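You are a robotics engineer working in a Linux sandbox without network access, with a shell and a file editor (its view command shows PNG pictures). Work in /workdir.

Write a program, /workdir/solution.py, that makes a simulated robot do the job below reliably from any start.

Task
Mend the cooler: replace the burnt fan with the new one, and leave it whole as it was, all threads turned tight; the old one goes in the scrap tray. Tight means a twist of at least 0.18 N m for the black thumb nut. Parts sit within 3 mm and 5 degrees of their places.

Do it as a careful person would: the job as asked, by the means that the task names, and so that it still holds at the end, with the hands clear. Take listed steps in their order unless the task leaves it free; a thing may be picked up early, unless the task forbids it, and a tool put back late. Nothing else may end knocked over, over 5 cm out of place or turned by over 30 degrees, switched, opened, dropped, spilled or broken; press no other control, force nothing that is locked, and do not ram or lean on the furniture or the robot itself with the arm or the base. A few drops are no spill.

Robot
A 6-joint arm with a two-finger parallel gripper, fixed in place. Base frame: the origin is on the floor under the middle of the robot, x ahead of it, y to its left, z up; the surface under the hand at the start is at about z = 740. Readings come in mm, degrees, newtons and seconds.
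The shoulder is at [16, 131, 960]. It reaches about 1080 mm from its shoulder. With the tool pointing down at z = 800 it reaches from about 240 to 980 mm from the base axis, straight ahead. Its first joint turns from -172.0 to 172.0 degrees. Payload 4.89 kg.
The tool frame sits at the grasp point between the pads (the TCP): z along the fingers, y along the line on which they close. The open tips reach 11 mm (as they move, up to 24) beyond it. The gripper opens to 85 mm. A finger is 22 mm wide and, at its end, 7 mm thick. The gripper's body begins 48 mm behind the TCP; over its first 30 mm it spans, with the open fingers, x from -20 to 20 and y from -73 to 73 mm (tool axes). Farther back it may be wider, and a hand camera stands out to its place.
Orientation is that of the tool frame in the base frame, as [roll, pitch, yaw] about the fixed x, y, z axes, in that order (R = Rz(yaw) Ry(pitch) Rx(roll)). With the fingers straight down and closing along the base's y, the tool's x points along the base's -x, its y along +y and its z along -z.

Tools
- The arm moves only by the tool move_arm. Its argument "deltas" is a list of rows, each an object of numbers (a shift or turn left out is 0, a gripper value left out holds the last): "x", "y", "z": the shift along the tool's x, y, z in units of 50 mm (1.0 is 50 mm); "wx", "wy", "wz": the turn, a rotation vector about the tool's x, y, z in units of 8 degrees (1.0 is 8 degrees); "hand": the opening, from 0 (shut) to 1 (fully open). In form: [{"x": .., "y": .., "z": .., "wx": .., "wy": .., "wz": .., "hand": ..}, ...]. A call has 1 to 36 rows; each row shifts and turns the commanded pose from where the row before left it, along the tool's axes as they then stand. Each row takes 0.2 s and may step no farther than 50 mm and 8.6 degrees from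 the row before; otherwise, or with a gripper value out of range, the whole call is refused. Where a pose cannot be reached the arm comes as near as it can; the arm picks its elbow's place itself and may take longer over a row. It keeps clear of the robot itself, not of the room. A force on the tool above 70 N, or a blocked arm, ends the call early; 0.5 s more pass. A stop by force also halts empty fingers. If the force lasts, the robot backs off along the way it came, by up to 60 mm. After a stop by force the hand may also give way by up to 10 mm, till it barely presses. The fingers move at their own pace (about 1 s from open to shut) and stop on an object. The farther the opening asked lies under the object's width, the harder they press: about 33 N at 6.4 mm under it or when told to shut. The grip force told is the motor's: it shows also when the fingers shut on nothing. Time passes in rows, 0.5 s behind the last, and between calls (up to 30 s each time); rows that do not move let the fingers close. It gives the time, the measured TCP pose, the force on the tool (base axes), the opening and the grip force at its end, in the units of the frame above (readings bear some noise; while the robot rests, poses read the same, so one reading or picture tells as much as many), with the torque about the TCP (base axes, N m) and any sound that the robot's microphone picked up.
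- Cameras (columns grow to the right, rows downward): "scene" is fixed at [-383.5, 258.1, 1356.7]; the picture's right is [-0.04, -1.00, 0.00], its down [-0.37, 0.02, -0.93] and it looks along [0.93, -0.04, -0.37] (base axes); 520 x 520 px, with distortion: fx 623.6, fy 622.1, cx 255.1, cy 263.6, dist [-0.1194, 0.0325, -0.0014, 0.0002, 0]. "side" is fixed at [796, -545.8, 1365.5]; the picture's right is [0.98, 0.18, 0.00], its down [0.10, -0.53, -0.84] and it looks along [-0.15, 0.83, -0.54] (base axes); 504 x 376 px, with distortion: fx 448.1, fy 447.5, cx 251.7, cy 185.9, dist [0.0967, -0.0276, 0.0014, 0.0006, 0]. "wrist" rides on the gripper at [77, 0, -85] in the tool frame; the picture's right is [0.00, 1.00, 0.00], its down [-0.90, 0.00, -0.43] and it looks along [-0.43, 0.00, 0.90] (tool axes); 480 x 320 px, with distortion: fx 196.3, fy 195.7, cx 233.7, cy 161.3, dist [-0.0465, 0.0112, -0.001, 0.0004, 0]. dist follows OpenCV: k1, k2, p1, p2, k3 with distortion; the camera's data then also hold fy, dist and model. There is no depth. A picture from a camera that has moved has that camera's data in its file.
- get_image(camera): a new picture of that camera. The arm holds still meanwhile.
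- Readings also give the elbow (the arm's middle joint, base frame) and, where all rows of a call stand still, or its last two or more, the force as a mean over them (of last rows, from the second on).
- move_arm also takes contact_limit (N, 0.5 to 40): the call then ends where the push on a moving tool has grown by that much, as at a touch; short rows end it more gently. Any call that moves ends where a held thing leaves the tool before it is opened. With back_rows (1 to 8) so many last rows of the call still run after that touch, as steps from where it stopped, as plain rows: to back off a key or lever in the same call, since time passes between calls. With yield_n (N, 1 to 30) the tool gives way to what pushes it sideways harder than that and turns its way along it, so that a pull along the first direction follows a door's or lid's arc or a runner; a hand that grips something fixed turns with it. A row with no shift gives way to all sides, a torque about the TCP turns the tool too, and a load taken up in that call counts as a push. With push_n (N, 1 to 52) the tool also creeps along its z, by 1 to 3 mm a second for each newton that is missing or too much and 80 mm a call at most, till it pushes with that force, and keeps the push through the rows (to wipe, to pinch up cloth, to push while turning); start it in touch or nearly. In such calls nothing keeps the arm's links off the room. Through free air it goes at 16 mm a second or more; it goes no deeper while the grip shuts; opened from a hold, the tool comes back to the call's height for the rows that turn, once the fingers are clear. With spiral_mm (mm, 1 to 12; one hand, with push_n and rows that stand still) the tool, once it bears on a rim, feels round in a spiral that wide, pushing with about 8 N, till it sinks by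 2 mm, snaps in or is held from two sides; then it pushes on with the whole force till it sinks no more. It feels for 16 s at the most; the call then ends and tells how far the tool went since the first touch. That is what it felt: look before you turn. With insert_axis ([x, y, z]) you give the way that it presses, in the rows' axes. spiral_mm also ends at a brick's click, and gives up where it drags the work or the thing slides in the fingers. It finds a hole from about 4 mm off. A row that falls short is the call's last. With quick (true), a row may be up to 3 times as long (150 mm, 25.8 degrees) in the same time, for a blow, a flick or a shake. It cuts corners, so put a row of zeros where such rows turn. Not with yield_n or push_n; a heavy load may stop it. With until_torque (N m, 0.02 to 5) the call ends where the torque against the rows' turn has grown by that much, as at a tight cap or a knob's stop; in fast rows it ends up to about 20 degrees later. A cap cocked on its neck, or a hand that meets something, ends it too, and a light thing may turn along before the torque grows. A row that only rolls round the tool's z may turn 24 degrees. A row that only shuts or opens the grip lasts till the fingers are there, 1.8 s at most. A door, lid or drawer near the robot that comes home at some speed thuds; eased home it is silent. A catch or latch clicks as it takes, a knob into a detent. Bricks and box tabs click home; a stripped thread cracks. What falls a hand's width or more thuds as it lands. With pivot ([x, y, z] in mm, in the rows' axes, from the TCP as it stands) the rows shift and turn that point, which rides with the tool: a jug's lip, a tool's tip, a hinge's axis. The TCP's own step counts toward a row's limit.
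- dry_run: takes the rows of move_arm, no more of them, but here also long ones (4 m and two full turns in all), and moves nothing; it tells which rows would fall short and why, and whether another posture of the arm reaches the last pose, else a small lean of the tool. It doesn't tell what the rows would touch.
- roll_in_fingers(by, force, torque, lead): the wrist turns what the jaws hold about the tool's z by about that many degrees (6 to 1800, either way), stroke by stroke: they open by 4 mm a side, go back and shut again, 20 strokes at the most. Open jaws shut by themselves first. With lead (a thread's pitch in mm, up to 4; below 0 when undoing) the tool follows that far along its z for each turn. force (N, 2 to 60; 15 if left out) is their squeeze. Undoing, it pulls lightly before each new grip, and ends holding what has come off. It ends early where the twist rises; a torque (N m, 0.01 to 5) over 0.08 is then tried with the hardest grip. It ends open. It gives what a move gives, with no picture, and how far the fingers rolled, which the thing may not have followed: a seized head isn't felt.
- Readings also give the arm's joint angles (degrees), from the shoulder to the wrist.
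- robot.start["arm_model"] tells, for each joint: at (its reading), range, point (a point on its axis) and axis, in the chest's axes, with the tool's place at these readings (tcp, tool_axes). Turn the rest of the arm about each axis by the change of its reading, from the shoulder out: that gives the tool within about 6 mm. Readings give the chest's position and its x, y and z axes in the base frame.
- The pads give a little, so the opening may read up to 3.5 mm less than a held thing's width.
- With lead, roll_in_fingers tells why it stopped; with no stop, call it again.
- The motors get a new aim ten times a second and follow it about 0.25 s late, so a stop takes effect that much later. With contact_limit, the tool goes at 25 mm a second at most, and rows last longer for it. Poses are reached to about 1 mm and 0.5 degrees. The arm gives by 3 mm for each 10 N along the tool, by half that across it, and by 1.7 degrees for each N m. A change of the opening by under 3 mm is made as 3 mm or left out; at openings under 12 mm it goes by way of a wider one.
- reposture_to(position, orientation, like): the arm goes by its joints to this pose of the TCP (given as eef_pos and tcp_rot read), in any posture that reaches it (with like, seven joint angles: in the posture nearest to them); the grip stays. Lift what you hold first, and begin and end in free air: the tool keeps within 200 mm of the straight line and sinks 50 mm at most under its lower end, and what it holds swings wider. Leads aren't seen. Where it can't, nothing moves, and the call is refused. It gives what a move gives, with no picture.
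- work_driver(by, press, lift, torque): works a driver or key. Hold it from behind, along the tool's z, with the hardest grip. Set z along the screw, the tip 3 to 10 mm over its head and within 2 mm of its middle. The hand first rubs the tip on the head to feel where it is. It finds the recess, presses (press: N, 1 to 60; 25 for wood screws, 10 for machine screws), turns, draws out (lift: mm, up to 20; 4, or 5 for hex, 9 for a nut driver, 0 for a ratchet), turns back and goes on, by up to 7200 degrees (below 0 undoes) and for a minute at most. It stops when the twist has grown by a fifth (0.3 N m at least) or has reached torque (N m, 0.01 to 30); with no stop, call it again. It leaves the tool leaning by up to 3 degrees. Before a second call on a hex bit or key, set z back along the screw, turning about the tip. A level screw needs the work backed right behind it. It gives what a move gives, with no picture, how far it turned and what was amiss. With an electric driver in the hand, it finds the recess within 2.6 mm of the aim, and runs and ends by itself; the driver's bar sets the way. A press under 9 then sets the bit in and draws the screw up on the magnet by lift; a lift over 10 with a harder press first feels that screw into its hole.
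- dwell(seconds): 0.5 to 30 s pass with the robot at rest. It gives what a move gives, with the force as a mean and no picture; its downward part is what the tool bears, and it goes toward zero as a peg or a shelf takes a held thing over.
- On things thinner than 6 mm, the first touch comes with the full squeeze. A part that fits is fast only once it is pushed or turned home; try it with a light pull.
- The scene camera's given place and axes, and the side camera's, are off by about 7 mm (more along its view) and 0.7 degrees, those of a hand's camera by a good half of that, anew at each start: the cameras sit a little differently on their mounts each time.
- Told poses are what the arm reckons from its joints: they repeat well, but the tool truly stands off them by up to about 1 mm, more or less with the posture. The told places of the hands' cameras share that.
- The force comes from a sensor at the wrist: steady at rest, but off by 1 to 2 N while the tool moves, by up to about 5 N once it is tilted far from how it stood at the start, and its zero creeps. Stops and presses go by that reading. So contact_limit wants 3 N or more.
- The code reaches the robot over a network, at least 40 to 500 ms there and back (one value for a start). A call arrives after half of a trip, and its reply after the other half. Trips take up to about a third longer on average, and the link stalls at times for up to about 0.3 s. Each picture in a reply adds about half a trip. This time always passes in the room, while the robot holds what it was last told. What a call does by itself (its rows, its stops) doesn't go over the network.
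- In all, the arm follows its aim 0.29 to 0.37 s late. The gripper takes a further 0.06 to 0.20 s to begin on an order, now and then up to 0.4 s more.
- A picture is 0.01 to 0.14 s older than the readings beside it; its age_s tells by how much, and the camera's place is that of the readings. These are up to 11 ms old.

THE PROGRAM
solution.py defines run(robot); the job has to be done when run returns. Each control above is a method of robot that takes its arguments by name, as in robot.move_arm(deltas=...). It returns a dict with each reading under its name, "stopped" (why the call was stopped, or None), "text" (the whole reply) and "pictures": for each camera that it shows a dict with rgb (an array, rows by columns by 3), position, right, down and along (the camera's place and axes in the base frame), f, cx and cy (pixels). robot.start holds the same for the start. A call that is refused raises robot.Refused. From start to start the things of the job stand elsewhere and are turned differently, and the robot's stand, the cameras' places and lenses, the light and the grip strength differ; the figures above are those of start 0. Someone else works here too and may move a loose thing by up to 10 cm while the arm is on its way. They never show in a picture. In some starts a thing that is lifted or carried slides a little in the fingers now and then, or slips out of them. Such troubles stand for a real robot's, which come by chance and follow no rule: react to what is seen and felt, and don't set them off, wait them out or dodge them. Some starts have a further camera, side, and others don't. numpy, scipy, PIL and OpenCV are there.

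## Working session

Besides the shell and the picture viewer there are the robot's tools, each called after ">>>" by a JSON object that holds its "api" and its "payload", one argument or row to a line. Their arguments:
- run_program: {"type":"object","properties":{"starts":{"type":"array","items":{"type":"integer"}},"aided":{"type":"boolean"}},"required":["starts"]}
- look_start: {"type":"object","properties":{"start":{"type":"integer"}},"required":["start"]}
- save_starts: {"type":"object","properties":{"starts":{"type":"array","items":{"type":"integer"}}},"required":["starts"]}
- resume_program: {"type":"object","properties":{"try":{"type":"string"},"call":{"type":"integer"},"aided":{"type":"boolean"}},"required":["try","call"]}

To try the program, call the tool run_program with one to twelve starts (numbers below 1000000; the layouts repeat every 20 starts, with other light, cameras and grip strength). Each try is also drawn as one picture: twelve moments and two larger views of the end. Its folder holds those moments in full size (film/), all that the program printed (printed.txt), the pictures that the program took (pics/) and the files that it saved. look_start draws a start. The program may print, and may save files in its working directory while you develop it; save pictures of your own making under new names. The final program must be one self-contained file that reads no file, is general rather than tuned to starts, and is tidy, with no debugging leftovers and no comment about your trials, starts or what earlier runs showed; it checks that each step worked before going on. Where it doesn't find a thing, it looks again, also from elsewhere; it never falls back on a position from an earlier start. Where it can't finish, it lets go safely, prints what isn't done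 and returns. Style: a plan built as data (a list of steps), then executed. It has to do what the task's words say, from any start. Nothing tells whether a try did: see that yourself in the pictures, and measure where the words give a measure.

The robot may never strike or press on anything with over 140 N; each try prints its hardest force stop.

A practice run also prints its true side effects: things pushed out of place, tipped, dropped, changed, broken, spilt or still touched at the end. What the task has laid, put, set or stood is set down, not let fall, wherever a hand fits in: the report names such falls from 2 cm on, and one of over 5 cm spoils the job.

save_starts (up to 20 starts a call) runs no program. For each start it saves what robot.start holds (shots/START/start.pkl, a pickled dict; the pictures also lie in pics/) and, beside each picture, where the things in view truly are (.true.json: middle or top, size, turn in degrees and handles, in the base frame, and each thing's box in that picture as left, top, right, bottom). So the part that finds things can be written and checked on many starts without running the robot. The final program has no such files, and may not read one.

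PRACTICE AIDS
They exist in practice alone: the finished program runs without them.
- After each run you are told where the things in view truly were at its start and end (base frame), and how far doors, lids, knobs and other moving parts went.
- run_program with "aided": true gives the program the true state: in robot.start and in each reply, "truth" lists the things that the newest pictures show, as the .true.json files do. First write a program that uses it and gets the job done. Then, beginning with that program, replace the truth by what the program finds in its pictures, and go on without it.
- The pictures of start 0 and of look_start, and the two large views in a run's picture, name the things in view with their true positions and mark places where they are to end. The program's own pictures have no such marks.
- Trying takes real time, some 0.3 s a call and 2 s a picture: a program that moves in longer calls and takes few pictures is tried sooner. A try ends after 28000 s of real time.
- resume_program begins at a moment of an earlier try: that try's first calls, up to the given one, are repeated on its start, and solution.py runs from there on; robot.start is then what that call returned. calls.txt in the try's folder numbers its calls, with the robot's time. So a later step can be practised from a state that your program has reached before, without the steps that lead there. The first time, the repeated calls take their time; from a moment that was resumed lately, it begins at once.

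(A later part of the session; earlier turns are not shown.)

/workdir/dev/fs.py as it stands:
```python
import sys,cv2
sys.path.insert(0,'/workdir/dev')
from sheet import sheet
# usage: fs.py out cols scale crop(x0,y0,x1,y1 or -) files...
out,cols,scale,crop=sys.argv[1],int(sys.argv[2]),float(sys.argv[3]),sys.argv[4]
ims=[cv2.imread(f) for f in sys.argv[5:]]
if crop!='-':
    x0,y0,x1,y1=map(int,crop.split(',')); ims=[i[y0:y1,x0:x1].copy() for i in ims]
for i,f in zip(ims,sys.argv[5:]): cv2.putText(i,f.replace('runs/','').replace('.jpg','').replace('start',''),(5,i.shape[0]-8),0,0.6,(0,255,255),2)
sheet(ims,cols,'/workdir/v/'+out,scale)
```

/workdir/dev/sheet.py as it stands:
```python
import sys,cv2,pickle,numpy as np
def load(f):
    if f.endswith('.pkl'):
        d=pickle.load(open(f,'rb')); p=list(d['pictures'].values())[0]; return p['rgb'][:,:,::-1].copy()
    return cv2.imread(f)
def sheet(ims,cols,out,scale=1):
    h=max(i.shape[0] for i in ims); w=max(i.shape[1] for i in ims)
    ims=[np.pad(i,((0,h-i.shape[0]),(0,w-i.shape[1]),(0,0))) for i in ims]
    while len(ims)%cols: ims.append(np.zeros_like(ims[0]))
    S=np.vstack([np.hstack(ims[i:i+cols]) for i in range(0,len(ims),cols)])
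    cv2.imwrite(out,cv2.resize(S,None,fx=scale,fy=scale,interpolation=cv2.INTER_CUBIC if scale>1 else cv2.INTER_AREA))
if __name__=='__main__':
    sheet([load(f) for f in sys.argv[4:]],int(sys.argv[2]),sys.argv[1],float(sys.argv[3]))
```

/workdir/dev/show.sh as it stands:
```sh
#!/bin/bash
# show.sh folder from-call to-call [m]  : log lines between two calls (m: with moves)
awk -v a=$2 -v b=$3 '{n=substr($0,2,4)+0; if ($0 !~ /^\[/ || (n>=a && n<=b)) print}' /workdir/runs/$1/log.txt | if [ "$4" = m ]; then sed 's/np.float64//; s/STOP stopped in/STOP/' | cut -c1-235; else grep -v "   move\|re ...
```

>>> {"api": "run_program", "payload": {
  "starts": [22,24,25,27,28,29,31,32,33,35,36,38],
  "aided": true
}}

```text
start 22: the program ran to its end; ended at 950 s after 604 calls; force stops 0; side effects: none; picture: runs/014_start22/film.png
truly, at the start (base frame, mm): fan middle [580.0, -256.0, 800.0], turned -90.0 degrees; fan middle [699.0, -543.0, 754.0], turned 65.0 degrees; fan middle [580.0, -344.0, 800.0], turned -90.0 degrees; blue fan frame middle [580.0, -300.0, 819.0], turned -90.0 degrees; yellow filter cassette middle [580.0, -300.0, 830.0], turned -90.0 degrees; fan grille middle [580.0, -300.0, 840.0], turned -90.0 degrees; black thumb nut middle [580.0, -218.0, 853.0], turned -90.0 degrees; black thumb nut middle [580.0, -382.0, 853.0], turned -90.0 degrees; burnt fan middle [580.0, -300.0, 800.0], turned -90.0 degrees; scrap tray top [600.0, -655.0, 744.0], turned -90.0 degrees
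truly, at the end (base frame, mm): fan middle [580.0, -256.0, 800.0], turned -90.0 degrees; fan middle [580.0, -300.0, 800.0], turned 90.0 degrees; fan middle [580.0, -344.0, 800.0], turned -90.0 degrees; blue fan frame middle [579.0, -300.0, 819.0], turned -90.0 degrees; yellow filter cassette middle [580.0, -300.0, 830.0], turned -90.0 degrees; fan grille middle [580.0, -300.0, 840.0], turned -90.0 degrees; black thumb nut middle [580.0, -218.0, 853.0], turned -35.0 degrees; black thumb nut middle [580.0, -382.0, 853.0], turned 49.0 degrees; burnt fan middle [600.0, -661.0, 758.0], turned -90.0 degrees; scrap tray top [600.0, -655.0, 744.0], turned -90.0 degrees; leaflet middle [856.0, -298.0, 873.0], turned -89.0 degrees
The cooler is mended.
t=950.3 calls=604

start 24: the program ran to its end; ended at 949 s after 559 calls; force stops 0; side effects: none; picture: runs/014_start24/film.png
truly, at the start (base frame, mm): fan middle [730.0, -206.0, 800.0], turned -90.0 degrees; fan middle [639.0, -323.0, 754.0], turned 135.0 degrees; fan middle [730.0, -294.0, 800.0], turned -90.0 degrees; blue fan frame middle [730.0, -250.0, 819.0], turned -90.0 degrees; yellow filter cassette middle [730.0, -250.0, 830.0], turned -90.0 degrees; fan grille middle [730.0, -250.0, 840.0], turned -90.0 degrees; black thumb nut middle [730.0, -168.0, 853.0], turned -90.0 degrees; black thumb nut middle [730.0, -332.0, 853.0], turned -90.0 degrees; burnt fan middle [730.0, -250.0, 800.0], turned -90.0 degrees; scrap tray top [784.0, -483.0, 744.0], turned -81.0 degrees
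truly, at the end (base frame, mm): fan middle [730.0, -206.0, 800.0], turned -90.0 degrees; fan middle [730.0, -250.0, 800.0], turned 180.0 degrees; fan middle [730.0, -294.0, 800.0], turned -90.0 degrees; blue fan frame middle [730.0, -250.0, 819.0], turned -90.0 degrees; yellow filter cassette middle [731.0, -249.0, 830.0], turned -90.0 degrees; fan grille middle [730.0, -250.0, 840.0], turned -90.0 degrees; black thumb nut middle [730.0, -168.0, 853.0], turned -30.0 degrees; black thumb nut middle [730.0, -332.0, 853.0], turned 67.0 degrees; burnt fan middle [786.0, -486.0, 758.0], turned -81.0 degrees; scrap tray top [784.0, -483.0, 744.0], turned -81.0 degrees; leaflet middle [1006.0, -233.0, 873.0], turned -89.0 degrees; scrap tray middle [784.0, -483.0, 755.0], turned -81.0 degrees
screw on the right nut: the right nut is not where it was
The cooler is mended.
t=949.2 calls=559

start 25: the program ran to its end; ended at 911 s after 541 calls; force stops 0; side effects: none; picture: runs/014_start25/film.png
truly, at the start (base frame, mm): fan middle [591.0, 300.0, 800.0], turned -45.0 degrees; fan middle [856.0, 163.0, 754.0], turned 23.0 degrees; fan middle [653.0, 238.0, 800.0], turned -45.0 degrees; blue fan frame middle [622.0, 269.0, 819.0], turned -45.0 degrees; yellow filter cassette middle [622.0, 269.0, 830.0], turned -45.0 degrees; fan grille middle [622.0, 269.0, 840.0], turned -45.0 degrees; black thumb nut middle [564.0, 327.0, 853.0], turned -45.0 degrees; black thumb nut middle [680.0, 211.0, 853.0], turned -45.0 degrees; burnt fan middle [622.0, 269.0, 800.0], turned -45.0 degrees; scrap tray top [887.0, 32.0, 744.0], turned -45.0 degrees
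truly, at the end (base frame, mm): fan middle [591.0, 300.0, 800.0], turned -45.0 degrees; fan middle [623.0, 269.0, 800.0], turned 45.0 degrees; fan middle [653.0, 238.0, 800.0], turned -45.0 degrees; blue fan frame middle [623.0, 269.0, 819.0], turned -45.0 degrees; yellow filter cassette middle [622.0, 268.0, 830.0], turned -46.0 degrees; fan grille middle [622.0, 269.0, 840.0], turned -45.0 degrees; black thumb nut middle [564.0, 327.0, 853.0], turned 10.0 degrees; black thumb nut middle [680.0, 211.0, 853.0], turned 91.0 degrees; burnt fan middle [891.0, 28.0, 758.0], turned -47.0 degrees; scrap tray top [887.0, 32.0, 744.0], turned -45.0 degrees; leaflet middle [815.0, 425.0, 873.0], turned -44.0 degrees
The cooler is mended.
t=910.5 calls=541

start 27: the program ran to its end; ended at 917 s after 553 calls; force stops 0; side effects: none; picture: runs/014_start27/film.png
truly, at the start (base frame, mm): fan middle [780.0, -256.0, 800.0], turned -90.0 degrees; fan middle [655.0, -356.0, 754.0], turned -51.0 degrees; fan middle [780.0, -344.0, 800.0], turned -90.0 degrees; blue fan frame middle [780.0, -300.0, 819.0], turned -90.0 degrees; yellow filter cassette middle [780.0, -300.0, 830.0], turned -90.0 degrees; fan grille middle [780.0, -300.0, 840.0], turned -90.0 degrees; black thumb nut middle [780.0, -218.0, 853.0], turned -90.0 degrees; black thumb nut middle [780.0, -382.0, 853.0], turned -90.0 degrees; burnt fan middle [780.0, -300.0, 800.0], turned -90.0 degrees; scrap tray top [765.0, -503.0, 744.0], turned -14.0 degrees
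truly, at the end (base frame, mm): fan middle [780.0, -256.0, 800.0], turned -90.0 degrees; fan middle [780.0, -299.0, 800.0], turned 0.0 degrees; fan middle [780.0, -344.0, 800.0], turned -90.0 degrees; blue fan frame middle [780.0, -299.0, 819.0], turned -91.0 degrees; yellow filter cassette middle [780.0, -300.0, 830.0], turned -90.0 degrees; fan grille middle [780.0, -300.0, 840.0], turned -90.0 degrees; black thumb nut middle [780.0, -218.0, 853.0], turned 147.0 degrees; black thumb nut middle [780.0, -382.0, 853.0], turned 28.0 degrees; burnt fan middle [771.0, -505.0, 758.0], turned -14.0 degrees; scrap tray top [765.0, -503.0, 744.0], turned -14.0 degrees; leaflet middle [987.0, -233.0, 873.0], turned -95.0 degrees; scrap tray middle [765.0, -503.0, 755.0], turned -14.0 degrees
put the burnt fan in the scrap tray: the tray is not where it was
The cooler is mended.
t=916.6 calls=553

start 28: the program ran to its end; ended at 339 s after 120 calls; force stops 0; side effects: none; picture: runs/014_start28/film.png
truly, at the start (base frame, mm): fan middle [680.0, -256.0, 800.0], turned -90.0 degrees; fan middle [601.0, -528.0, 754.0], turned 81.0 degrees; fan middle [680.0, -344.0, 800.0], turned -90.0 degrees; blue fan frame middle [680.0, -300.0, 819.0], turned -90.0 degrees; yellow filter cassette middle [680.0, -300.0, 830.0], turned -90.0 degrees; fan grille middle [680.0, -300.0, 840.0], turned -90.0 degrees; black thumb nut middle [680.0, -218.0, 853.0], turned -90.0 degrees; black thumb nut middle [680.0, -382.0, 853.0], turned -90.0 degrees; burnt fan middle [680.0, -300.0, 800.0], turned -90.0 degrees; scrap tray top [734.0, -592.0, 744.0], turned 166.0 degrees
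truly, at the end (base frame, mm): fan middle [601.0, -528.0, 754.0], turned 81.0 degrees; blue fan frame middle [680.0, -300.0, 819.0], turned -90.0 degrees; yellow filter cassette middle [680.0, -300.0, 830.0], turned -90.0 degrees; fan grille middle [680.0, -300.0, 841.0], turned -90.0 degrees; black thumb nut middle [562.0, -196.0, 748.0], turned -11.0 degrees; black thumb nut middle [680.0, -382.0, 853.0], turned -90.0 degrees; scrap tray top [734.0, -592.0, 744.0], turned 166.0 degrees; leaflet middle [860.0, -219.0, 873.0], turned -81.0 degrees
take off the left nut: the left nut slipped from the fingers
take off the left nut: the left nut is not where it was
take off the left nut: there is no clear way for the hand
take off the left nut: there is no clear way for the hand
take off the left nut: there is no clear way for the hand
take off the left nut: there is no clear way for the hand
take off the left nut: there is no clear way for the hand
take off the left nut: there is no clear way for the hand
Stopped: 8 attempts failed. Not done: take off the left nut; take off the right nut; lift off the grille; lift off the filter cassette; lift off the fan frame; pick out the burnt fan; put the burnt fan in the scrap tray; seat the new fan; put back the fan frame; put back the filter cassette; put back the grille; screw on the left nut; screw on the right nut; tighten the left nut; tighten the right nut; check that the left nut is still tight; check that the burnt fan still lies in the tray; look the cooler over; take the hand away.
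t=338.8 calls=120

start 29: the program ran to its end; ended at 929 s after 554 calls; force stops 0; side effects: none; picture: runs/014_start29/film.png
truly, at the start (base frame, mm): fan middle [680.0, -156.0, 800.0], turned -90.0 degrees; fan middle [754.0, -399.0, 754.0], turned -169.0 degrees; fan middle [680.0, -244.0, 800.0], turned -90.0 degrees; blue fan frame middle [680.0, -200.0, 819.0], turned -90.0 degrees; yellow filter cassette middle [680.0, -200.0, 830.0], turned -90.0 degrees; fan grille middle [680.0, -200.0, 840.0], turned -90.0 degrees; black thumb nut middle [680.0, -118.0, 853.0], turned -90.0 degrees; black thumb nut middle [680.0, -282.0, 853.0], turned -90.0 degrees; burnt fan middle [680.0, -200.0, 800.0], turned -90.0 degrees; scrap tray top [700.0, -555.0, 744.0], turned -90.0 degrees
truly, at the end (base frame, mm): fan middle [680.0, -156.0, 800.0], turned -90.0 degrees; fan middle [680.0, -200.0, 800.0], turned -90.0 degrees; fan middle [680.0, -244.0, 800.0], turned -90.0 degrees; blue fan frame middle [679.0, -201.0, 819.0], turned -90.0 degrees; yellow filter cassette middle [680.0, -200.0, 830.0], turned -90.0 degrees; fan grille middle [680.0, -200.0, 840.0], turned -90.0 degrees; black thumb nut middle [680.0, -118.0, 853.0], turned 150.0 degrees; black thumb nut middle [680.0, -282.0, 853.0], turned 31.0 degrees; burnt fan middle [706.0, -555.0, 758.0], turned 0.0 degrees; scrap tray top [700.0, -555.0, 744.0], turned -90.0 degrees; leaflet middle [918.0, -290.0, 873.0], turned -86.0 degrees
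put the burnt fan in the scrap tray: the tray is not where it was
The cooler is mended.
t=929.0 calls=554

start 31: the program ran to its end; ended at 756 s after 442 calls; force stops 0; side effects: none; picture: runs/014_start31/film.png
truly, at the start (base frame, mm): fan middle [591.0, 300.0, 800.0], turned -45.0 degrees; fan middle [850.0, 137.0, 754.0], turned -144.0 degrees; fan middle [653.0, 238.0, 800.0], turned -45.0 degrees; blue fan frame middle [622.0, 269.0, 819.0], turned -45.0 degrees; yellow filter cassette middle [622.0, 269.0, 830.0], turned -45.0 degrees; fan grille middle [622.0, 269.0, 840.0], turned -45.0 degrees; black thumb nut middle [564.0, 327.0, 853.0], turned -45.0 degrees; black thumb nut middle [680.0, 211.0, 853.0], turned -45.0 degrees; burnt fan middle [622.0, 269.0, 800.0], turned -45.0 degrees; scrap tray top [887.0, 32.0, 744.0], turned -45.0 degrees
truly, at the end (base frame, mm): fan middle [591.0, 300.0, 800.0], turned -45.0 degrees; fan middle [623.0, 269.0, 800.0], turned -135.0 degrees; fan middle [653.0, 237.0, 800.0], turned -45.0 degrees; blue fan frame middle [622.0, 269.0, 821.0], turned -45.0 degrees; yellow filter cassette middle [622.0, 269.0, 832.0], turned -45.0 degrees; fan grille middle [622.0, 270.0, 842.0], turned -45.0 degrees; black thumb nut middle [564.0, 327.0, 853.0], turned 144.0 degrees; black thumb nut middle [657.0, 64.0, 748.0], turned 75.0 degrees; burnt fan middle [893.0, 28.0, 758.0], turned -45.0 degrees; scrap tray top [887.0, 32.0, 744.0], turned -45.0 degrees; leaflet middle [851.0, 386.0, 873.0], turned -47.0 degrees
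put back the fan frame: the frame is not where it was
put back the grille: the grille slipped from the fingers
screw on the right nut: there is no clear way for the hand
screw on the right nut: there is no clear way for the hand
screw on the right nut: there is no clear way for the hand
screw on the right nut: there is no clear way for the hand
screw on the right nut: there is no clear way for the hand
screw on the right nut: there is no clear way for the hand
screw on the right nut: there is no clear way for the hand
screw on the right nut: there is no clear way for the hand
Stopped: 8 attempts failed. Not done: screw on the right nut; tighten the left nut; tighten the right nut; check that the left nut is still tight; check that the burnt fan still lies in the tray; look the cooler over; take the hand away.
t=756.4 calls=442

start 32: the program ran to its end; ended at 1070 s after 549 calls; force stops 0; side effects: none; picture: runs/014_start32/film.png
truly, at the start (base frame, mm): fan middle [680.0, -156.0, 800.0], turned -90.0 degrees; fan middle [775.0, -230.0, 754.0], turned 7.0 degrees; fan middle [680.0, -244.0, 800.0], turned -90.0 degrees; blue fan frame middle [680.0, -200.0, 819.0], turned -90.0 degrees; yellow filter cassette middle [680.0, -200.0, 830.0], turned -90.0 degrees; fan grille middle [680.0, -200.0, 840.0], turned -90.0 degrees; black thumb nut middle [680.0, -118.0, 853.0], turned -90.0 degrees; black thumb nut middle [680.0, -282.0, 853.0], turned -90.0 degrees; burnt fan middle [680.0, -200.0, 800.0], turned -90.0 degrees; scrap tray top [700.0, -555.0, 744.0], turned -90.0 degrees
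truly, at the end (base frame, mm): fan middle [680.0, -156.0, 800.0], turned -90.0 degrees; fan middle [680.0, -200.0, 800.0], turned 90.0 degrees; fan middle [680.0, -244.0, 800.0], turned -90.0 degrees; blue fan frame middle [680.0, -199.0, 819.0], turned -90.0 degrees; yellow filter cassette middle [680.0, -200.0, 830.0], turned -90.0 degrees; fan grille middle [680.0, -200.0, 840.0], turned -90.0 degrees; black thumb nut middle [680.0, -118.0, 853.0], turned -4.0 degrees; black thumb nut middle [680.0, -282.0, 853.0], turned -178.0 degrees; burnt fan middle [697.0, -562.0, 758.0], turned -89.0 degrees; scrap tray top [700.0, -555.0, 744.0], turned -90.0 degrees; leaflet middle [937.0, -225.0, 873.0], turned -85.0 degrees
The cooler is mended.
t=1069.6 calls=549

start 33: the program ran to its end; ended at 910 s after 560 calls; force stops 0; side effects: none; picture: runs/014_start33/film.png
truly, at the start (base frame, mm): fan middle [680.0, -156.0, 800.0], turned -90.0 degrees; fan middle [546.0, -246.0, 754.0], turned -77.0 degrees; fan middle [680.0, -244.0, 800.0], turned -90.0 degrees; blue fan frame middle [680.0, -200.0, 819.0], turned -90.0 degrees; yellow filter cassette middle [680.0, -200.0, 830.0], turned -90.0 degrees; fan grille middle [680.0, -200.0, 840.0], turned -90.0 degrees; black thumb nut middle [680.0, -118.0, 853.0], turned -90.0 degrees; black thumb nut middle [680.0, -282.0, 853.0], turned -90.0 degrees; burnt fan middle [680.0, -200.0, 800.0], turned -90.0 degrees; scrap tray top [700.0, -555.0, 744.0], turned -90.0 degrees
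truly, at the end (base frame, mm): fan middle [680.0, -156.0, 800.0], turned -90.0 degrees; fan middle [680.0, -200.0, 800.0], turned -90.0 degrees; fan middle [680.0, -244.0, 800.0], turned -90.0 degrees; blue fan frame middle [680.0, -200.0, 819.0], turned -91.0 degrees; yellow filter cassette middle [680.0, -200.0, 830.0], turned -91.0 degrees; fan grille middle [680.0, -199.0, 840.0], turned -90.0 degrees; black thumb nut middle [680.0, -118.0, 853.0], turned -104.0 degrees; black thumb nut middle [680.0, -282.0, 853.0], turned 141.0 degrees; burnt fan middle [702.0, -563.0, 758.0], turned -90.0 degrees; scrap tray top [700.0, -555.0, 744.0], turned -90.0 degrees; leaflet middle [913.0, -232.0, 873.0], turned -82.0 degrees
screw on the left nut: the left nut is not where it was
The cooler is mended.
t=910.3 calls=560

start 35: the program ran to its end; ended at 1047 s after 584 calls; force stops 0; side effects: none; picture: runs/014_start35/film.png
truly, at the start (base frame, mm): fan middle [680.0, -256.0, 800.0], turned -90.0 degrees; fan middle [777.0, -486.0, 754.0], turned 97.0 degrees; fan middle [680.0, -344.0, 800.0], turned -90.0 degrees; blue fan frame middle [680.0, -300.0, 819.0], turned -90.0 degrees; yellow filter cassette middle [680.0, -300.0, 830.0], turned -90.0 degrees; fan grille middle [680.0, -300.0, 840.0], turned -90.0 degrees; black thumb nut middle [680.0, -218.0, 853.0], turned -90.0 degrees; black thumb nut middle [680.0, -382.0, 853.0], turned -90.0 degrees; burnt fan middle [680.0, -300.0, 800.0], turned -90.0 degrees; scrap tray top [700.0, -655.0, 744.0], turned -90.0 degrees
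truly, at the end (base frame, mm): fan middle [680.0, -256.0, 800.0], turned -90.0 degrees; fan middle [680.0, -300.0, 800.0], turned 90.0 degrees; fan middle [680.0, -344.0, 800.0], turned -90.0 degrees; blue fan frame middle [680.0, -300.0, 819.0], turned -90.0 degrees; yellow filter cassette middle [680.0, -300.0, 830.0], turned -90.0 degrees; fan grille middle [680.0, -300.0, 840.0], turned -91.0 degrees; black thumb nut middle [680.0, -218.0, 853.0], turned -39.0 degrees; black thumb nut middle [680.0, -382.0, 853.0], turned 52.0 degrees; burnt fan middle [679.0, -656.0, 758.0], turned -180.0 degrees; scrap tray top [700.0, -655.0, 744.0], turned -90.0 degrees; leaflet middle [930.0, -353.0, 873.0], turned -89.0 degrees
The cooler is mended.
t=1046.7 calls=584

start 36: the program ran to its end; ended at 1030 s after 561 calls; force stops 0; side effects: none; picture: runs/014_start36/film.png
truly, at the start (base frame, mm): fan middle [630.0, -256.0, 800.0], turned -90.0 degrees; fan middle [597.0, -499.0, 754.0], turned 116.0 degrees; fan middle [630.0, -344.0, 800.0], turned -90.0 degrees; blue fan frame middle [630.0, -300.0, 819.0], turned -90.0 degrees; yellow filter cassette middle [630.0, -300.0, 830.0], turned -90.0 degrees; fan grille middle [630.0, -300.0, 840.0], turned -90.0 degrees; black thumb nut middle [630.0, -218.0, 853.0], turned -90.0 degrees; black thumb nut middle [630.0, -382.0, 853.0], turned -90.0 degrees; burnt fan middle [630.0, -300.0, 800.0], turned -90.0 degrees; scrap tray top [650.0, -655.0, 744.0], turned -90.0 degrees
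truly, at the end (base frame, mm): fan middle [630.0, -256.0, 800.0], turned -90.0 degrees; fan middle [630.0, -300.0, 800.0], turned 90.0 degrees; fan middle [630.0, -344.0, 800.0], turned -90.0 degrees; blue fan frame middle [630.0, -300.0, 819.0], turned -90.0 degrees; yellow filter cassette middle [630.0, -299.0, 830.0], turned -90.0 degrees; fan grille middle [629.0, -300.0, 840.0], turned -90.0 degrees; black thumb nut middle [630.0, -218.0, 853.0], turned -161.0 degrees; black thumb nut middle [630.0, -382.0, 853.0], turned 167.0 degrees; burnt fan middle [649.0, -664.0, 758.0], turned -90.0 degrees; scrap tray top [650.0, -655.0, 744.0], turned -90.0 degrees; leaflet middle [829.0, -210.0, 873.0], turned -82.0 degrees
put back the grille: the fingers met something on their way to the grille
put back the grille: the grille is not where it was
The cooler is mended.
t=1030.0 calls=561

start 38: the program ran to its end; ended at 1258 s after 665 calls; force stops 1, the hardest at 70 N; side effects: none; picture: runs/014_start38/film.png
truly, at the start (base frame, mm): fan middle [591.0, 441.0, 800.0], turned -45.0 degrees; fan middle [693.0, 243.0, 754.0], turned 149.0 degrees; fan middle [653.0, 379.0, 800.0], turned -45.0 degrees; blue fan frame middle [622.0, 410.0, 819.0], turned -45.0 degrees; yellow filter cassette middle [622.0, 410.0, 830.0], turned -45.0 degrees; fan grille middle [622.0, 410.0, 840.0], turned -45.0 degrees; black thumb nut middle [564.0, 468.0, 853.0], turned -45.0 degrees; black thumb nut middle [680.0, 352.0, 853.0], turned -45.0 degrees; burnt fan middle [622.0, 410.0, 800.0], turned -45.0 degrees; scrap tray top [887.0, 173.0, 744.0], turned -45.0 degrees
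truly, at the end (base frame, mm): fan middle [591.0, 441.0, 800.0], turned -45.0 degrees; fan middle [622.0, 410.0, 800.0], turned 135.0 degrees; fan middle [653.0, 379.0, 800.0], turned -45.0 degrees; blue fan frame middle [622.0, 410.0, 819.0], turned -46.0 degrees; yellow filter cassette middle [622.0, 410.0, 830.0], turned -46.0 degrees; fan grille middle [622.0, 410.0, 840.0], turned -45.0 degrees; black thumb nut middle [564.0, 468.0, 853.0], turned -147.0 degrees; black thumb nut middle [680.0, 352.0, 853.0], turned -169.0 degrees; burnt fan middle [884.0, 179.0, 758.0], turned -45.0 degrees; scrap tray top [887.0, 173.0, 744.0], turned -45.0 degrees; leaflet middle [750.0, 633.0, 873.0], turned -42.0 degrees
lift off the fan frame: the frame slipped from the fingers
lift off the fan frame: the frame slipped from the fingers
screw on the right nut: the right nut is not where it was
screw on the right nut: the hand was stopped on its way
screw on the right nut: the right nut slipped from the fingers
screw on the right nut: there is no room to grip the right nut
screw on the right nut: the right nut is not where it was
screw on the right nut: there is no room to grip the right nut
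screw on the right nut: there is no room to grip the right nut
The cooler is mended.
t=1258.1 calls=665
```

```bash
cd /workdir; dev/show.sh 014_start28 78 112 | cut -c1-220 | head -40; echo ------; dev/show.sh 014_start28 96 104 m | head -30
```

```text
[  79  155.0]  < thread_holds False cpu 0.0 
[  80  156.3]  > take left nut
[  80  156.3]  < choose_setting ((560.8,-129.8,740.2 h-90.3 t0.0),0,0) cpu 0.1 
[  81  159.6] SAYS take off the left nut: the left nut slipped from the fingers
[  82  161.1]  > find left nut
[  85  164.0]   FIT f012 search:left nut v8 sup 0.26 fill 1.00 seen 1.00 (274.8,-121.6,748.8 h85.1 t0.0)  | truth black thumb nut [562.0, -196.0, 748.0] yaw -11.0 tilt 180 err [-287.2   74.4    0.8]
[  88  180.6]   FIT f013 search:left nut v9 sup 0.38 fill 0.86 seen 1.00 (243.5,-36.6,752.7 h-149.3 t90.0)  | truth black thumb nut [562.0, -196.0, 748.0] yaw -11.0 tilt 180 err [-318.5  159.4    4.7]
[  91  201.2]   FIT f014 search:left nut v10 sup 0.28 fill 1.00 seen 1.00 (274.3,-89.5,748.9 h178.1 t0.0)  | truth black thumb nut [562.0, -196.0, 748.0] yaw -11.0 tilt 180 err [-287.7  106.5    0.9]
[  94  213.3]   FIT f015 search:left nut v11 sup 0.31 fill 0.85 seen 1.00 (277.2,-61.6,752.5 h179.7 t90.0)  | truth black thumb nut [562.0, -196.0, 748.0] yaw -11.0 tilt 180 err [-284.8  134.4    4.5]
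[  97  235.2]   FIT f016 search:left nut v12 sup 0.23 fill 0.93 seen 0.83 (762.9,-712.2,752.6 h109.9 t90.0)  | truth fan [601.0, -528.0, 754.0] yaw 81.0 tilt 0 err [ 161.9 -184.2   -1.4]
[ 100  248.7]   FIT f017 search:left nut v13 sup 0.65 fill 1.00 seen 1.00 (270.0,-52.0,753.1 h62.3 t90.0)  | truth black thumb nut [562.0, -196.0, 748.0] yaw -11.0 tilt 180 err [-292.   144.     5.1]
[ 103  263.0]   FIT f018 search:left nut v14 sup 0.63 fill 0.92 seen 1.00 (468.2,-330.3,757.0 h-24.4 t28.2)  | truth black thumb nut [562.0, -196.0, 748.0] yaw -11.0 tilt 180 err [ -93.8 -134.3    9. ]
[ 103  263.0]  > take left nut
[ 103  263.0]  < choose_grasp Grasp(474.3,-336.3,773.0 h138.7 t151.8)(0.0,-0.0,18.1 h-0.0 t180.0) cpu 0.2 
[ 106  286.3]   FIT f019 track:confirm v15 sup 0.12 fill 0.00 seen 1.00 (471.9,-335.0,753.3 h-104.7 t41.3)  | truth black thumb nut [562.0, -196.0, 748.0] yaw -11.0 tilt 180 err [ -90.1 -139.     5.3]
[ 106  286.3]       guess (468.2,-330.3,757.0 h-90.2 t28.2)
[ 106  286.3] SAYS take off the left nut: the left nut is not where it was
[ 107  288.1]  > find left nut
[ 110  290.7]   FIT f020 search:left nut v16 sup 0.86 fill 0.53 seen 1.00 (563.1,-197.4,748.5 h81.8 t180.0)  | truth black thumb nut [562.0, -196.0, 748.0] yaw -11.0 tilt 180 err [ 1.1 -1.4  0.5]
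------
[  96  235.2]    move dwell {'seconds': 0.5} -> [573.5, -152.1, 1000.2] [-179.9, 0.0, 119.9] F[0.41, -0.17, 0.15] T[0.06, 0.02, -0.01] w84.8  
[  97  235.2]   look v012 (573.5,-152.1,1000.2 h119.9 t179.9)
[  97  235.2]   FIT f016 search:left nut v12 sup 0.23 fill 0.93 seen 0.83 (762.9,-712.2,752.6 h109.9 t90.0)  | truth fan [601.0, -528.0, 754.0] yaw 81.0 tilt 0 err [ 161.9 -184.2   -1.4]
[  97  235.2]  > travel (573.6,-108.8,1000.2 h-120.2 t180.0) 85.00
[  98  247.6]    move 16 {'x': 2.4, 'y': 35.8, 'wz': -120.0} {'hand': 85.0} -> [574.5, -108.8, 1000.1] [-179.8, -0.1, -120.2] F[0.1, -0.1, 0.2] T[0.03, 0.02, 0.0] w84.8 j-86.4  
[  99  248.7]    move dwell {'seconds': 0.5} -> [574.5, -108.9, 1000.2] [-179.8, -0.1, -120.4] F[0.28, -0.1, 0.26] T[0.02, 0.02, 0.0] w84.8  
[ 100  248.7]   look v013 (574.5,-108.9,1000.2 h-120.4 t179.8)
[ 100  248.7]   FIT f017 search:left nut v13 sup 0.65 fill 1.00 seen 1.00 (270.0,-52.0,753.1 h62.3 t90.0)  | truth black thumb nut [562.0, -196.0, 748.0] yaw -11.0 tilt 180 err [-292.   144.     5.1]
[ 100  248.7]  > travel (287.6,-69.7,875.9 h134.8 t180.0) 85.00
[ 101  261.9]    move 17 {'x': 234.2, 'y': 93.1, 'z': 124.3, 'wz': 105.0} {'hand': 85.0} -> [288.1, -69.3, 875.9] [-179.8, 0.1, 134.6] F[0.3, 0.0, 0.1] T[0.06, 0.04, 0.0] w84.8 j-5.6  
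[ 102  263.0]    move dwell {'seconds': 0.5} -> [288.4, -69.4, 876.1] [-179.7, 0.1, 134.8] F[0.38, 0.06, 0.14] T[0.05, 0.05, 0.0] w84.8  
[ 103  263.0]   look v014 (288.4,-69.4,876.1 h134.8 t179.7)
[ 103  263.0]   FIT f018 search:left nut v14 sup 0.63 fill 0.92 seen 1.00 (468.2,-330.3,757.0 h-24.4 t28.2)  | truth black thumb nut [562.0, -196.0, 748.0] yaw -11.0 tilt 180 err [ -93.8 -134.3    9. ]
[ 103  263.0]  > take left nut
[ 103  263.0]  > choose_grasp left nut
[ 103  263.0]  < choose_grasp Grasp(474.3,-336.3,773.0 h138.7 t151.8)(0.0,-0.0,18.1 h-0.0 t180.0) cpu 0.2 
[ 103  263.0]  > travel (489.5,-351.2,812.6 h138.7 t151.8) 39.56
[ 104  285.2]    move 8 {'x': -342.7, 'y': -63.0, 'z': -10.9, 'wx': -0.4, 'wy': 28.2, 'wz': -3.6} {'hand': (39.6)} -> [489.0, -351.3, 813.0] [178.6, -28.4, 138.5] F[2.4, -1.4, 0.5] T[0.13, 0.24, 0.03] w40.0 j-9.1  
[ 104  285.2]  > confirm left nut
```

```bash
cd /workdir; grep -n "SAYS\|STEP" runs/014_start31/log.txt | tail -18 | cut -c1-120; dev/show.sh 014_start31 420 432 m | head -40
```

```text
362:[ 200  371.0] STEP put the burnt fan in the scrap tray cpu 23 rss 191
427:[ 229  409.6] STEP seat the new fan cpu 25 rss 191
485:[ 253  441.4] STEP put back the fan frame cpu 27 rss 191
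496:[ 256  444.7] SAYS put back the fan frame: the frame is not where it was
573:[ 289  507.1] STEP put back the filter cassette cpu 42 rss 191
641:[ 318  544.4] STEP put back the grille cpu 43 rss 191
664:[ 330  560.3] SAYS put back the grille: the grille slipped from the fingers
743:[ 365  616.7] STEP screw on the left nut cpu 56 rss 191
858:[ 441  750.7] STEP screw on the right nut cpu 57 rss 191
864:[ 441  750.7] SAYS screw on the right nut: there is no clear way for the hand
870:[ 441  750.7] SAYS screw on the right nut: there is no clear way for the hand
876:[ 441  750.7] SAYS screw on the right nut: there is no clear way for the hand
882:[ 441  750.7] SAYS screw on the right nut: there is no clear way for the hand
888:[ 441  750.7] SAYS screw on the right nut: there is no clear way for the hand
894:[ 441  750.7] SAYS screw on the right nut: there is no clear way for the hand
900:[ 441  750.7] SAYS screw on the right nut: there is no clear way for the hand
906:[ 441  750.7] SAYS screw on the right nut: there is no clear way for the hand
908:[ 442  756.4] SAYS Stopped: 8 attempts failed. Not done: screw on the right nut; tighten the left nut; tighten the r
[ 420  714.3]    move dwell {'seconds': 0.5} -> [564.7, 327.3, 872.9] [179.7, 0.2, 6.1] F[-0.16, -1.17, -0.02] T[0.14, 0.06, 0.01] w37.2  
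[ 421  715.7]    move 1 {} {'hand': (15.6)} -> [564.7, 327.0, 872.9] [-180.0, 0.4, 6.1] F[-0.32, -1.82, 0.65] T[0.16, -0.01, 0.0] w25.6 j-166.0  
[ 422  719.4]    move 14 {'z': 0.9, 'wz': 332.0} {'until_torque': 0.15} -> [564.7, 327.0, 872.0] [-179.9, 0.0, 34.2] F[-0.9, -1.3, 0.7] T[0.11, -0.12, 0.03] w25.6 j165.8  
[ 422  719.4]  > regrip left nut -166.00
[ 423  720.8]    move 1 {} {'hand': (37.6)} -> [564.7, 327.0, 872.0] [-179.9, 0.0, 34.2] F[-0.56, -1.03, 0.45] T[0.16, -0.03, 0.0] w37.6 j165.9  
[ 424  724.4]    move 14 {'wz': -332.0} {} -> [564.6, 327.2, 871.8] [179.9, 0.3, 6.2] F[-0.2, -1.0, 0.4] T[0.14, -0.01, 0.01] w37.6 j-166.1  
[ 425  725.5]    move dwell {'seconds': 0.5} -> [564.6, 327.2, 871.9] [179.9, 0.3, 6.1] F[-0.25, -0.7, 0.59] T[0.05, 0.01, 0.01] w37.6  
[ 426  726.9]    move 1 {} {'hand': (15.6)} -> [564.7, 327.0, 871.9] [179.8, 0.3, 6.1] F[-0.34, -1.03, 0.77] T[0.04, -0.06, 0.02] w25.6 j-166.0  
[ 427  730.5]    move 14 {'z': 0.9, 'wz': 332.0} {'until_torque': 0.15} -> [564.2, 326.8, 871.2] [-179.9, 0.1, 34.3] F[-0.7, -1.0, 3.1] T[0.12, -0.02, 0.05] w25.6 j165.7  
[ 427  730.5]  > regrip left nut -166.00
[ 428  731.9]    move 1 {} {'hand': (37.6)} -> [564.3, 326.9, 870.0] [-179.9, 0.1, 34.2] F[-0.46, -0.85, 0.76] T[0.14, -0.03, 0.02] w37.2 j165.8  
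[ 429  735.5]    move 14 {'wz': -332.0} {} -> [564.8, 327.4, 870.2] [179.8, 0.3, 6.0] F[0.4, -1.2, 0.3] T[0.17, 0.07, 0.01] w37.2 j-165.9  
[ 430  736.5]    move 1 {'x': -0.2, 'y': 0.1, 'z': -0.8, 'wx': 0.1, 'wy': 0.2, 'wz': -0.1} {} -> [564.9, 327.6, 871.3] [-180.0, -0.1, 6.4] F[0.1, -0.8, 0.3] T[0.11, 0.03, 0.0] w37.2 j-166.3  
[ 431  737.5]    move 1 {'x': -0.2, 'y': 0.2, 'z': -0.2, 'wy': -0.1, 'wz': 0.1} {} -> [564.1, 327.1, 871.3] [-180.0, 0.0, 6.3] F[-0.2, -0.7, 0.4] T[0.11, -0.01, 0.01] w37.2 j-166.2  
[ 432  738.5]    move 1 {'x': 0.2, 'z': -0.2, 'wz': 0.1} {} -> [564.1, 327.1, 871.3] [-180.0, 0.0, 6.3] F[-0.1, -0.5, 0.0] T[0.08, 0.01, 0.01] w37.2 j-166.2  
```

```bash
cd /workdir; sed -n 846,864p runs/014_start31/log.txt | cut -c1-200; python3 dev/fs.py a.png 3 0.55 - runs/014_start28/f012.jpg runs/014_start28/f013.jpg runs/014_start28/f017.jpg runs/014_start28/f018.jpg runs/014_start28/f020.jpg runs/014_start28/f021.jpg;  dev/show.sh 014_start28 110 116 m | cut -c1-200 | head -14
```

```text
[ 431  737.5]    move 1 {'x': -0.2, 'y': 0.2, 'z': -0.2, 'wy': -0.1, 'wz': 0.1} {} -> [564.1, 327.1, 871.3] [-180.0, 0.0, 6.3] F[-0.2, -0.7, 0.4] T[0.11, -0.01, 0.01] w37.2 j-166.2  
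[ 432  738.5]    move 1 {'x': 0.2, 'z': -0.2, 'wz': 0.1} {} -> [564.1, 327.1, 871.3] [-180.0, 0.0, 6.3] F[-0.1, -0.5, 0.0] T[0.08, 0.01, 0.01] w37.2 j-166.2  
[ 433  739.6]    move dwell {'seconds': 0.5} -> [564.1, 327.1, 871.3] [-180.0, 0.0, 6.3] F[-0.25, -0.66, 0.16] T[0.1, 0.01, 0.0] w37.2  
[ 434  741.0]    move 1 {} {'hand': np.float64(15.6)} -> [564.4, 327.2, 871.4] [-179.9, 0.0, 5.8] F[-0.1, 1.14, 0.32] T[0.15, -0.03, -0.02] w24.4 j-165.7  
[ 435  742.6]    move 14 {'wz': 332.0} {'until_torque': 0.15} -> [564.5, 327.3, 871.2] [179.9, 0.3, -71.2] F[-0.1, 0.1, 0.2] T[0.12, 0.13, -0.04] w24.0 j-88.9 STOP stopped in row 5: the torque grew by
[ 435  742.6]  > regrip left nut -66.00
[ 436  744.0]    move 1 {} {'hand': np.float64(37.6)} -> [564.5, 327.4, 871.3] [179.9, 0.3, -66.2] F[-0.54, -1.06, 0.24] T[0.17, -0.08, 0.01] w37.2 j-93.8  
[ 437  745.0]    move 1 {'wz': 22.8} {} -> [564.5, 327.3, 871.2] [179.9, 0.3, -88.9] F[0.2, -0.9, 1.0] T[0.14, 0.03, 0.01] w37.2 j-71.1  
[ 438  746.1]    move dwell {'seconds': 0.5} -> [564.5, 327.4, 871.2] [179.9, 0.3, -88.9] F[0.15, -0.97, 0.98] T[0.18, 0.04, 0.02] w37.2  
[ 439  747.5]    move 1 {} {'hand': np.float64(15.6)} -> [564.5, 327.4, 871.3] [179.9, 0.3, -88.9] F[0.28, -0.91, 1.1] T[0.1, 0.01, 0.0] w26.0 j-71.2  
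[ 440  749.3]    move 5 {'z': -0.3, 'wz': -100.0} {} -> [564.3, 327.1, 871.6] [-179.9, 0.1, 10.8] F[-0.3, -0.5, 0.1] T[-0.22, -0.03, -0.03] w26.0 j-170.7  
[ 441  750.7]    move 1 {} {'hand': np.float64(37.6)} -> [564.3, 327.1, 871.6] [-179.9, 0.1, 10.8] F[0.0, -0.7, -0.03] T[0.11, 0.05, 0.01] w37.6 j-170.8  
[ 441  750.7] STEP screw on the right nut cpu 57 rss 191
[ 441  750.7]  > start_thread right nut
[ 441  750.7]  > take right nut
[ 441  750.7]  > choose_grasp right nut
[ 441  750.7]  < choose_grasp Grasp(657.3,64.5,766.7 h-30.1 t180.0)(0.0,-0.0,18.1 h-0.0 t180.0) cpu 0.2 
[ 441  750.7]  > travel (657.3,64.5,811.7 h-30.1 t180.0) 39.56
[ 441  750.7] SAYS screw on the right nut: there is no clear way for the hand
[ 110  290.7]   look v016 (486.2,-347.3,930.5 h138.6 t179.8)
[ 110  290.7]   FIT f020 search:left nut v16 sup 0.86 fill 0.53 seen 1.00 (563.1,-197.4,748.5 h81.8 t180.0)  | truth black thumb nut [562.0, -196.0, 748.0] yaw -11.0 tilt 180 err [ 1.1 -1.4  0.5]
[ 110  290.7]  > travel (583.9,-183.5,871.3 h-146.3 t180.0) 85.00
[ 111  302.4]    move 10 {'x': -69.2, 'y': 162.6, 'z': 58.9, 'wz': -75.0} {'hand': 85.0} -> [583.7, -183.8, 871.4] [-179.9, -0.3, -146.4] F[0.2, 0.0, 0.2] T[0.04, 0.0, 0.03] w84.8 j-66.7  
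[ 112  303.4]    move dwell {'seconds': 0.5} -> [583.6, -183.9, 871.4] [-179.9, -0.2, -146.5] F[0.05, -0.21, 0.15] T[0.04, -0.04, 0.02] w84.8  
[ 113  303.4]   look v017 (583.6,-183.9,871.4 h-146.5 t179.8)
[ 113  303.4]   FIT f021 search:left nut v17 sup 0.70 fill 1.00 seen 1.00 (795.5,41.5,756.3 h-172.8 t28.4)  | truth leaflet [860.0, -219.0, 873.0] yaw -81.0 tilt 0 err [ -64.5  260.5 -116.7]
[ 113  303.4]  > take left nut
[ 113  303.4]  > choose_grasp left nut
[ 113  303.4]  < choose_grasp Grasp(802.7,46.2,772.3 h-139.1 t151.6)(0.0,-0.0,18.1 h-0.0 t180.0) cpu 0.3 
[ 113  303.4]  > travel (820.7,57.8,811.8 h-139.1 t151.6) 39.56
[ 113  303.4] SAYS take off the left nut: there is no clear way for the hand
[ 114  324.8]    move 4 {'z': -40.0} {} -> [583.9, -184.2, 911.3] [-179.9, -0.2, -146.5] F[0.4, 0.4, -0.4] T[-0.03, 0.05, -0.01] w84.8 j-66.7  
[ 114  324.8]  > take left nut
```

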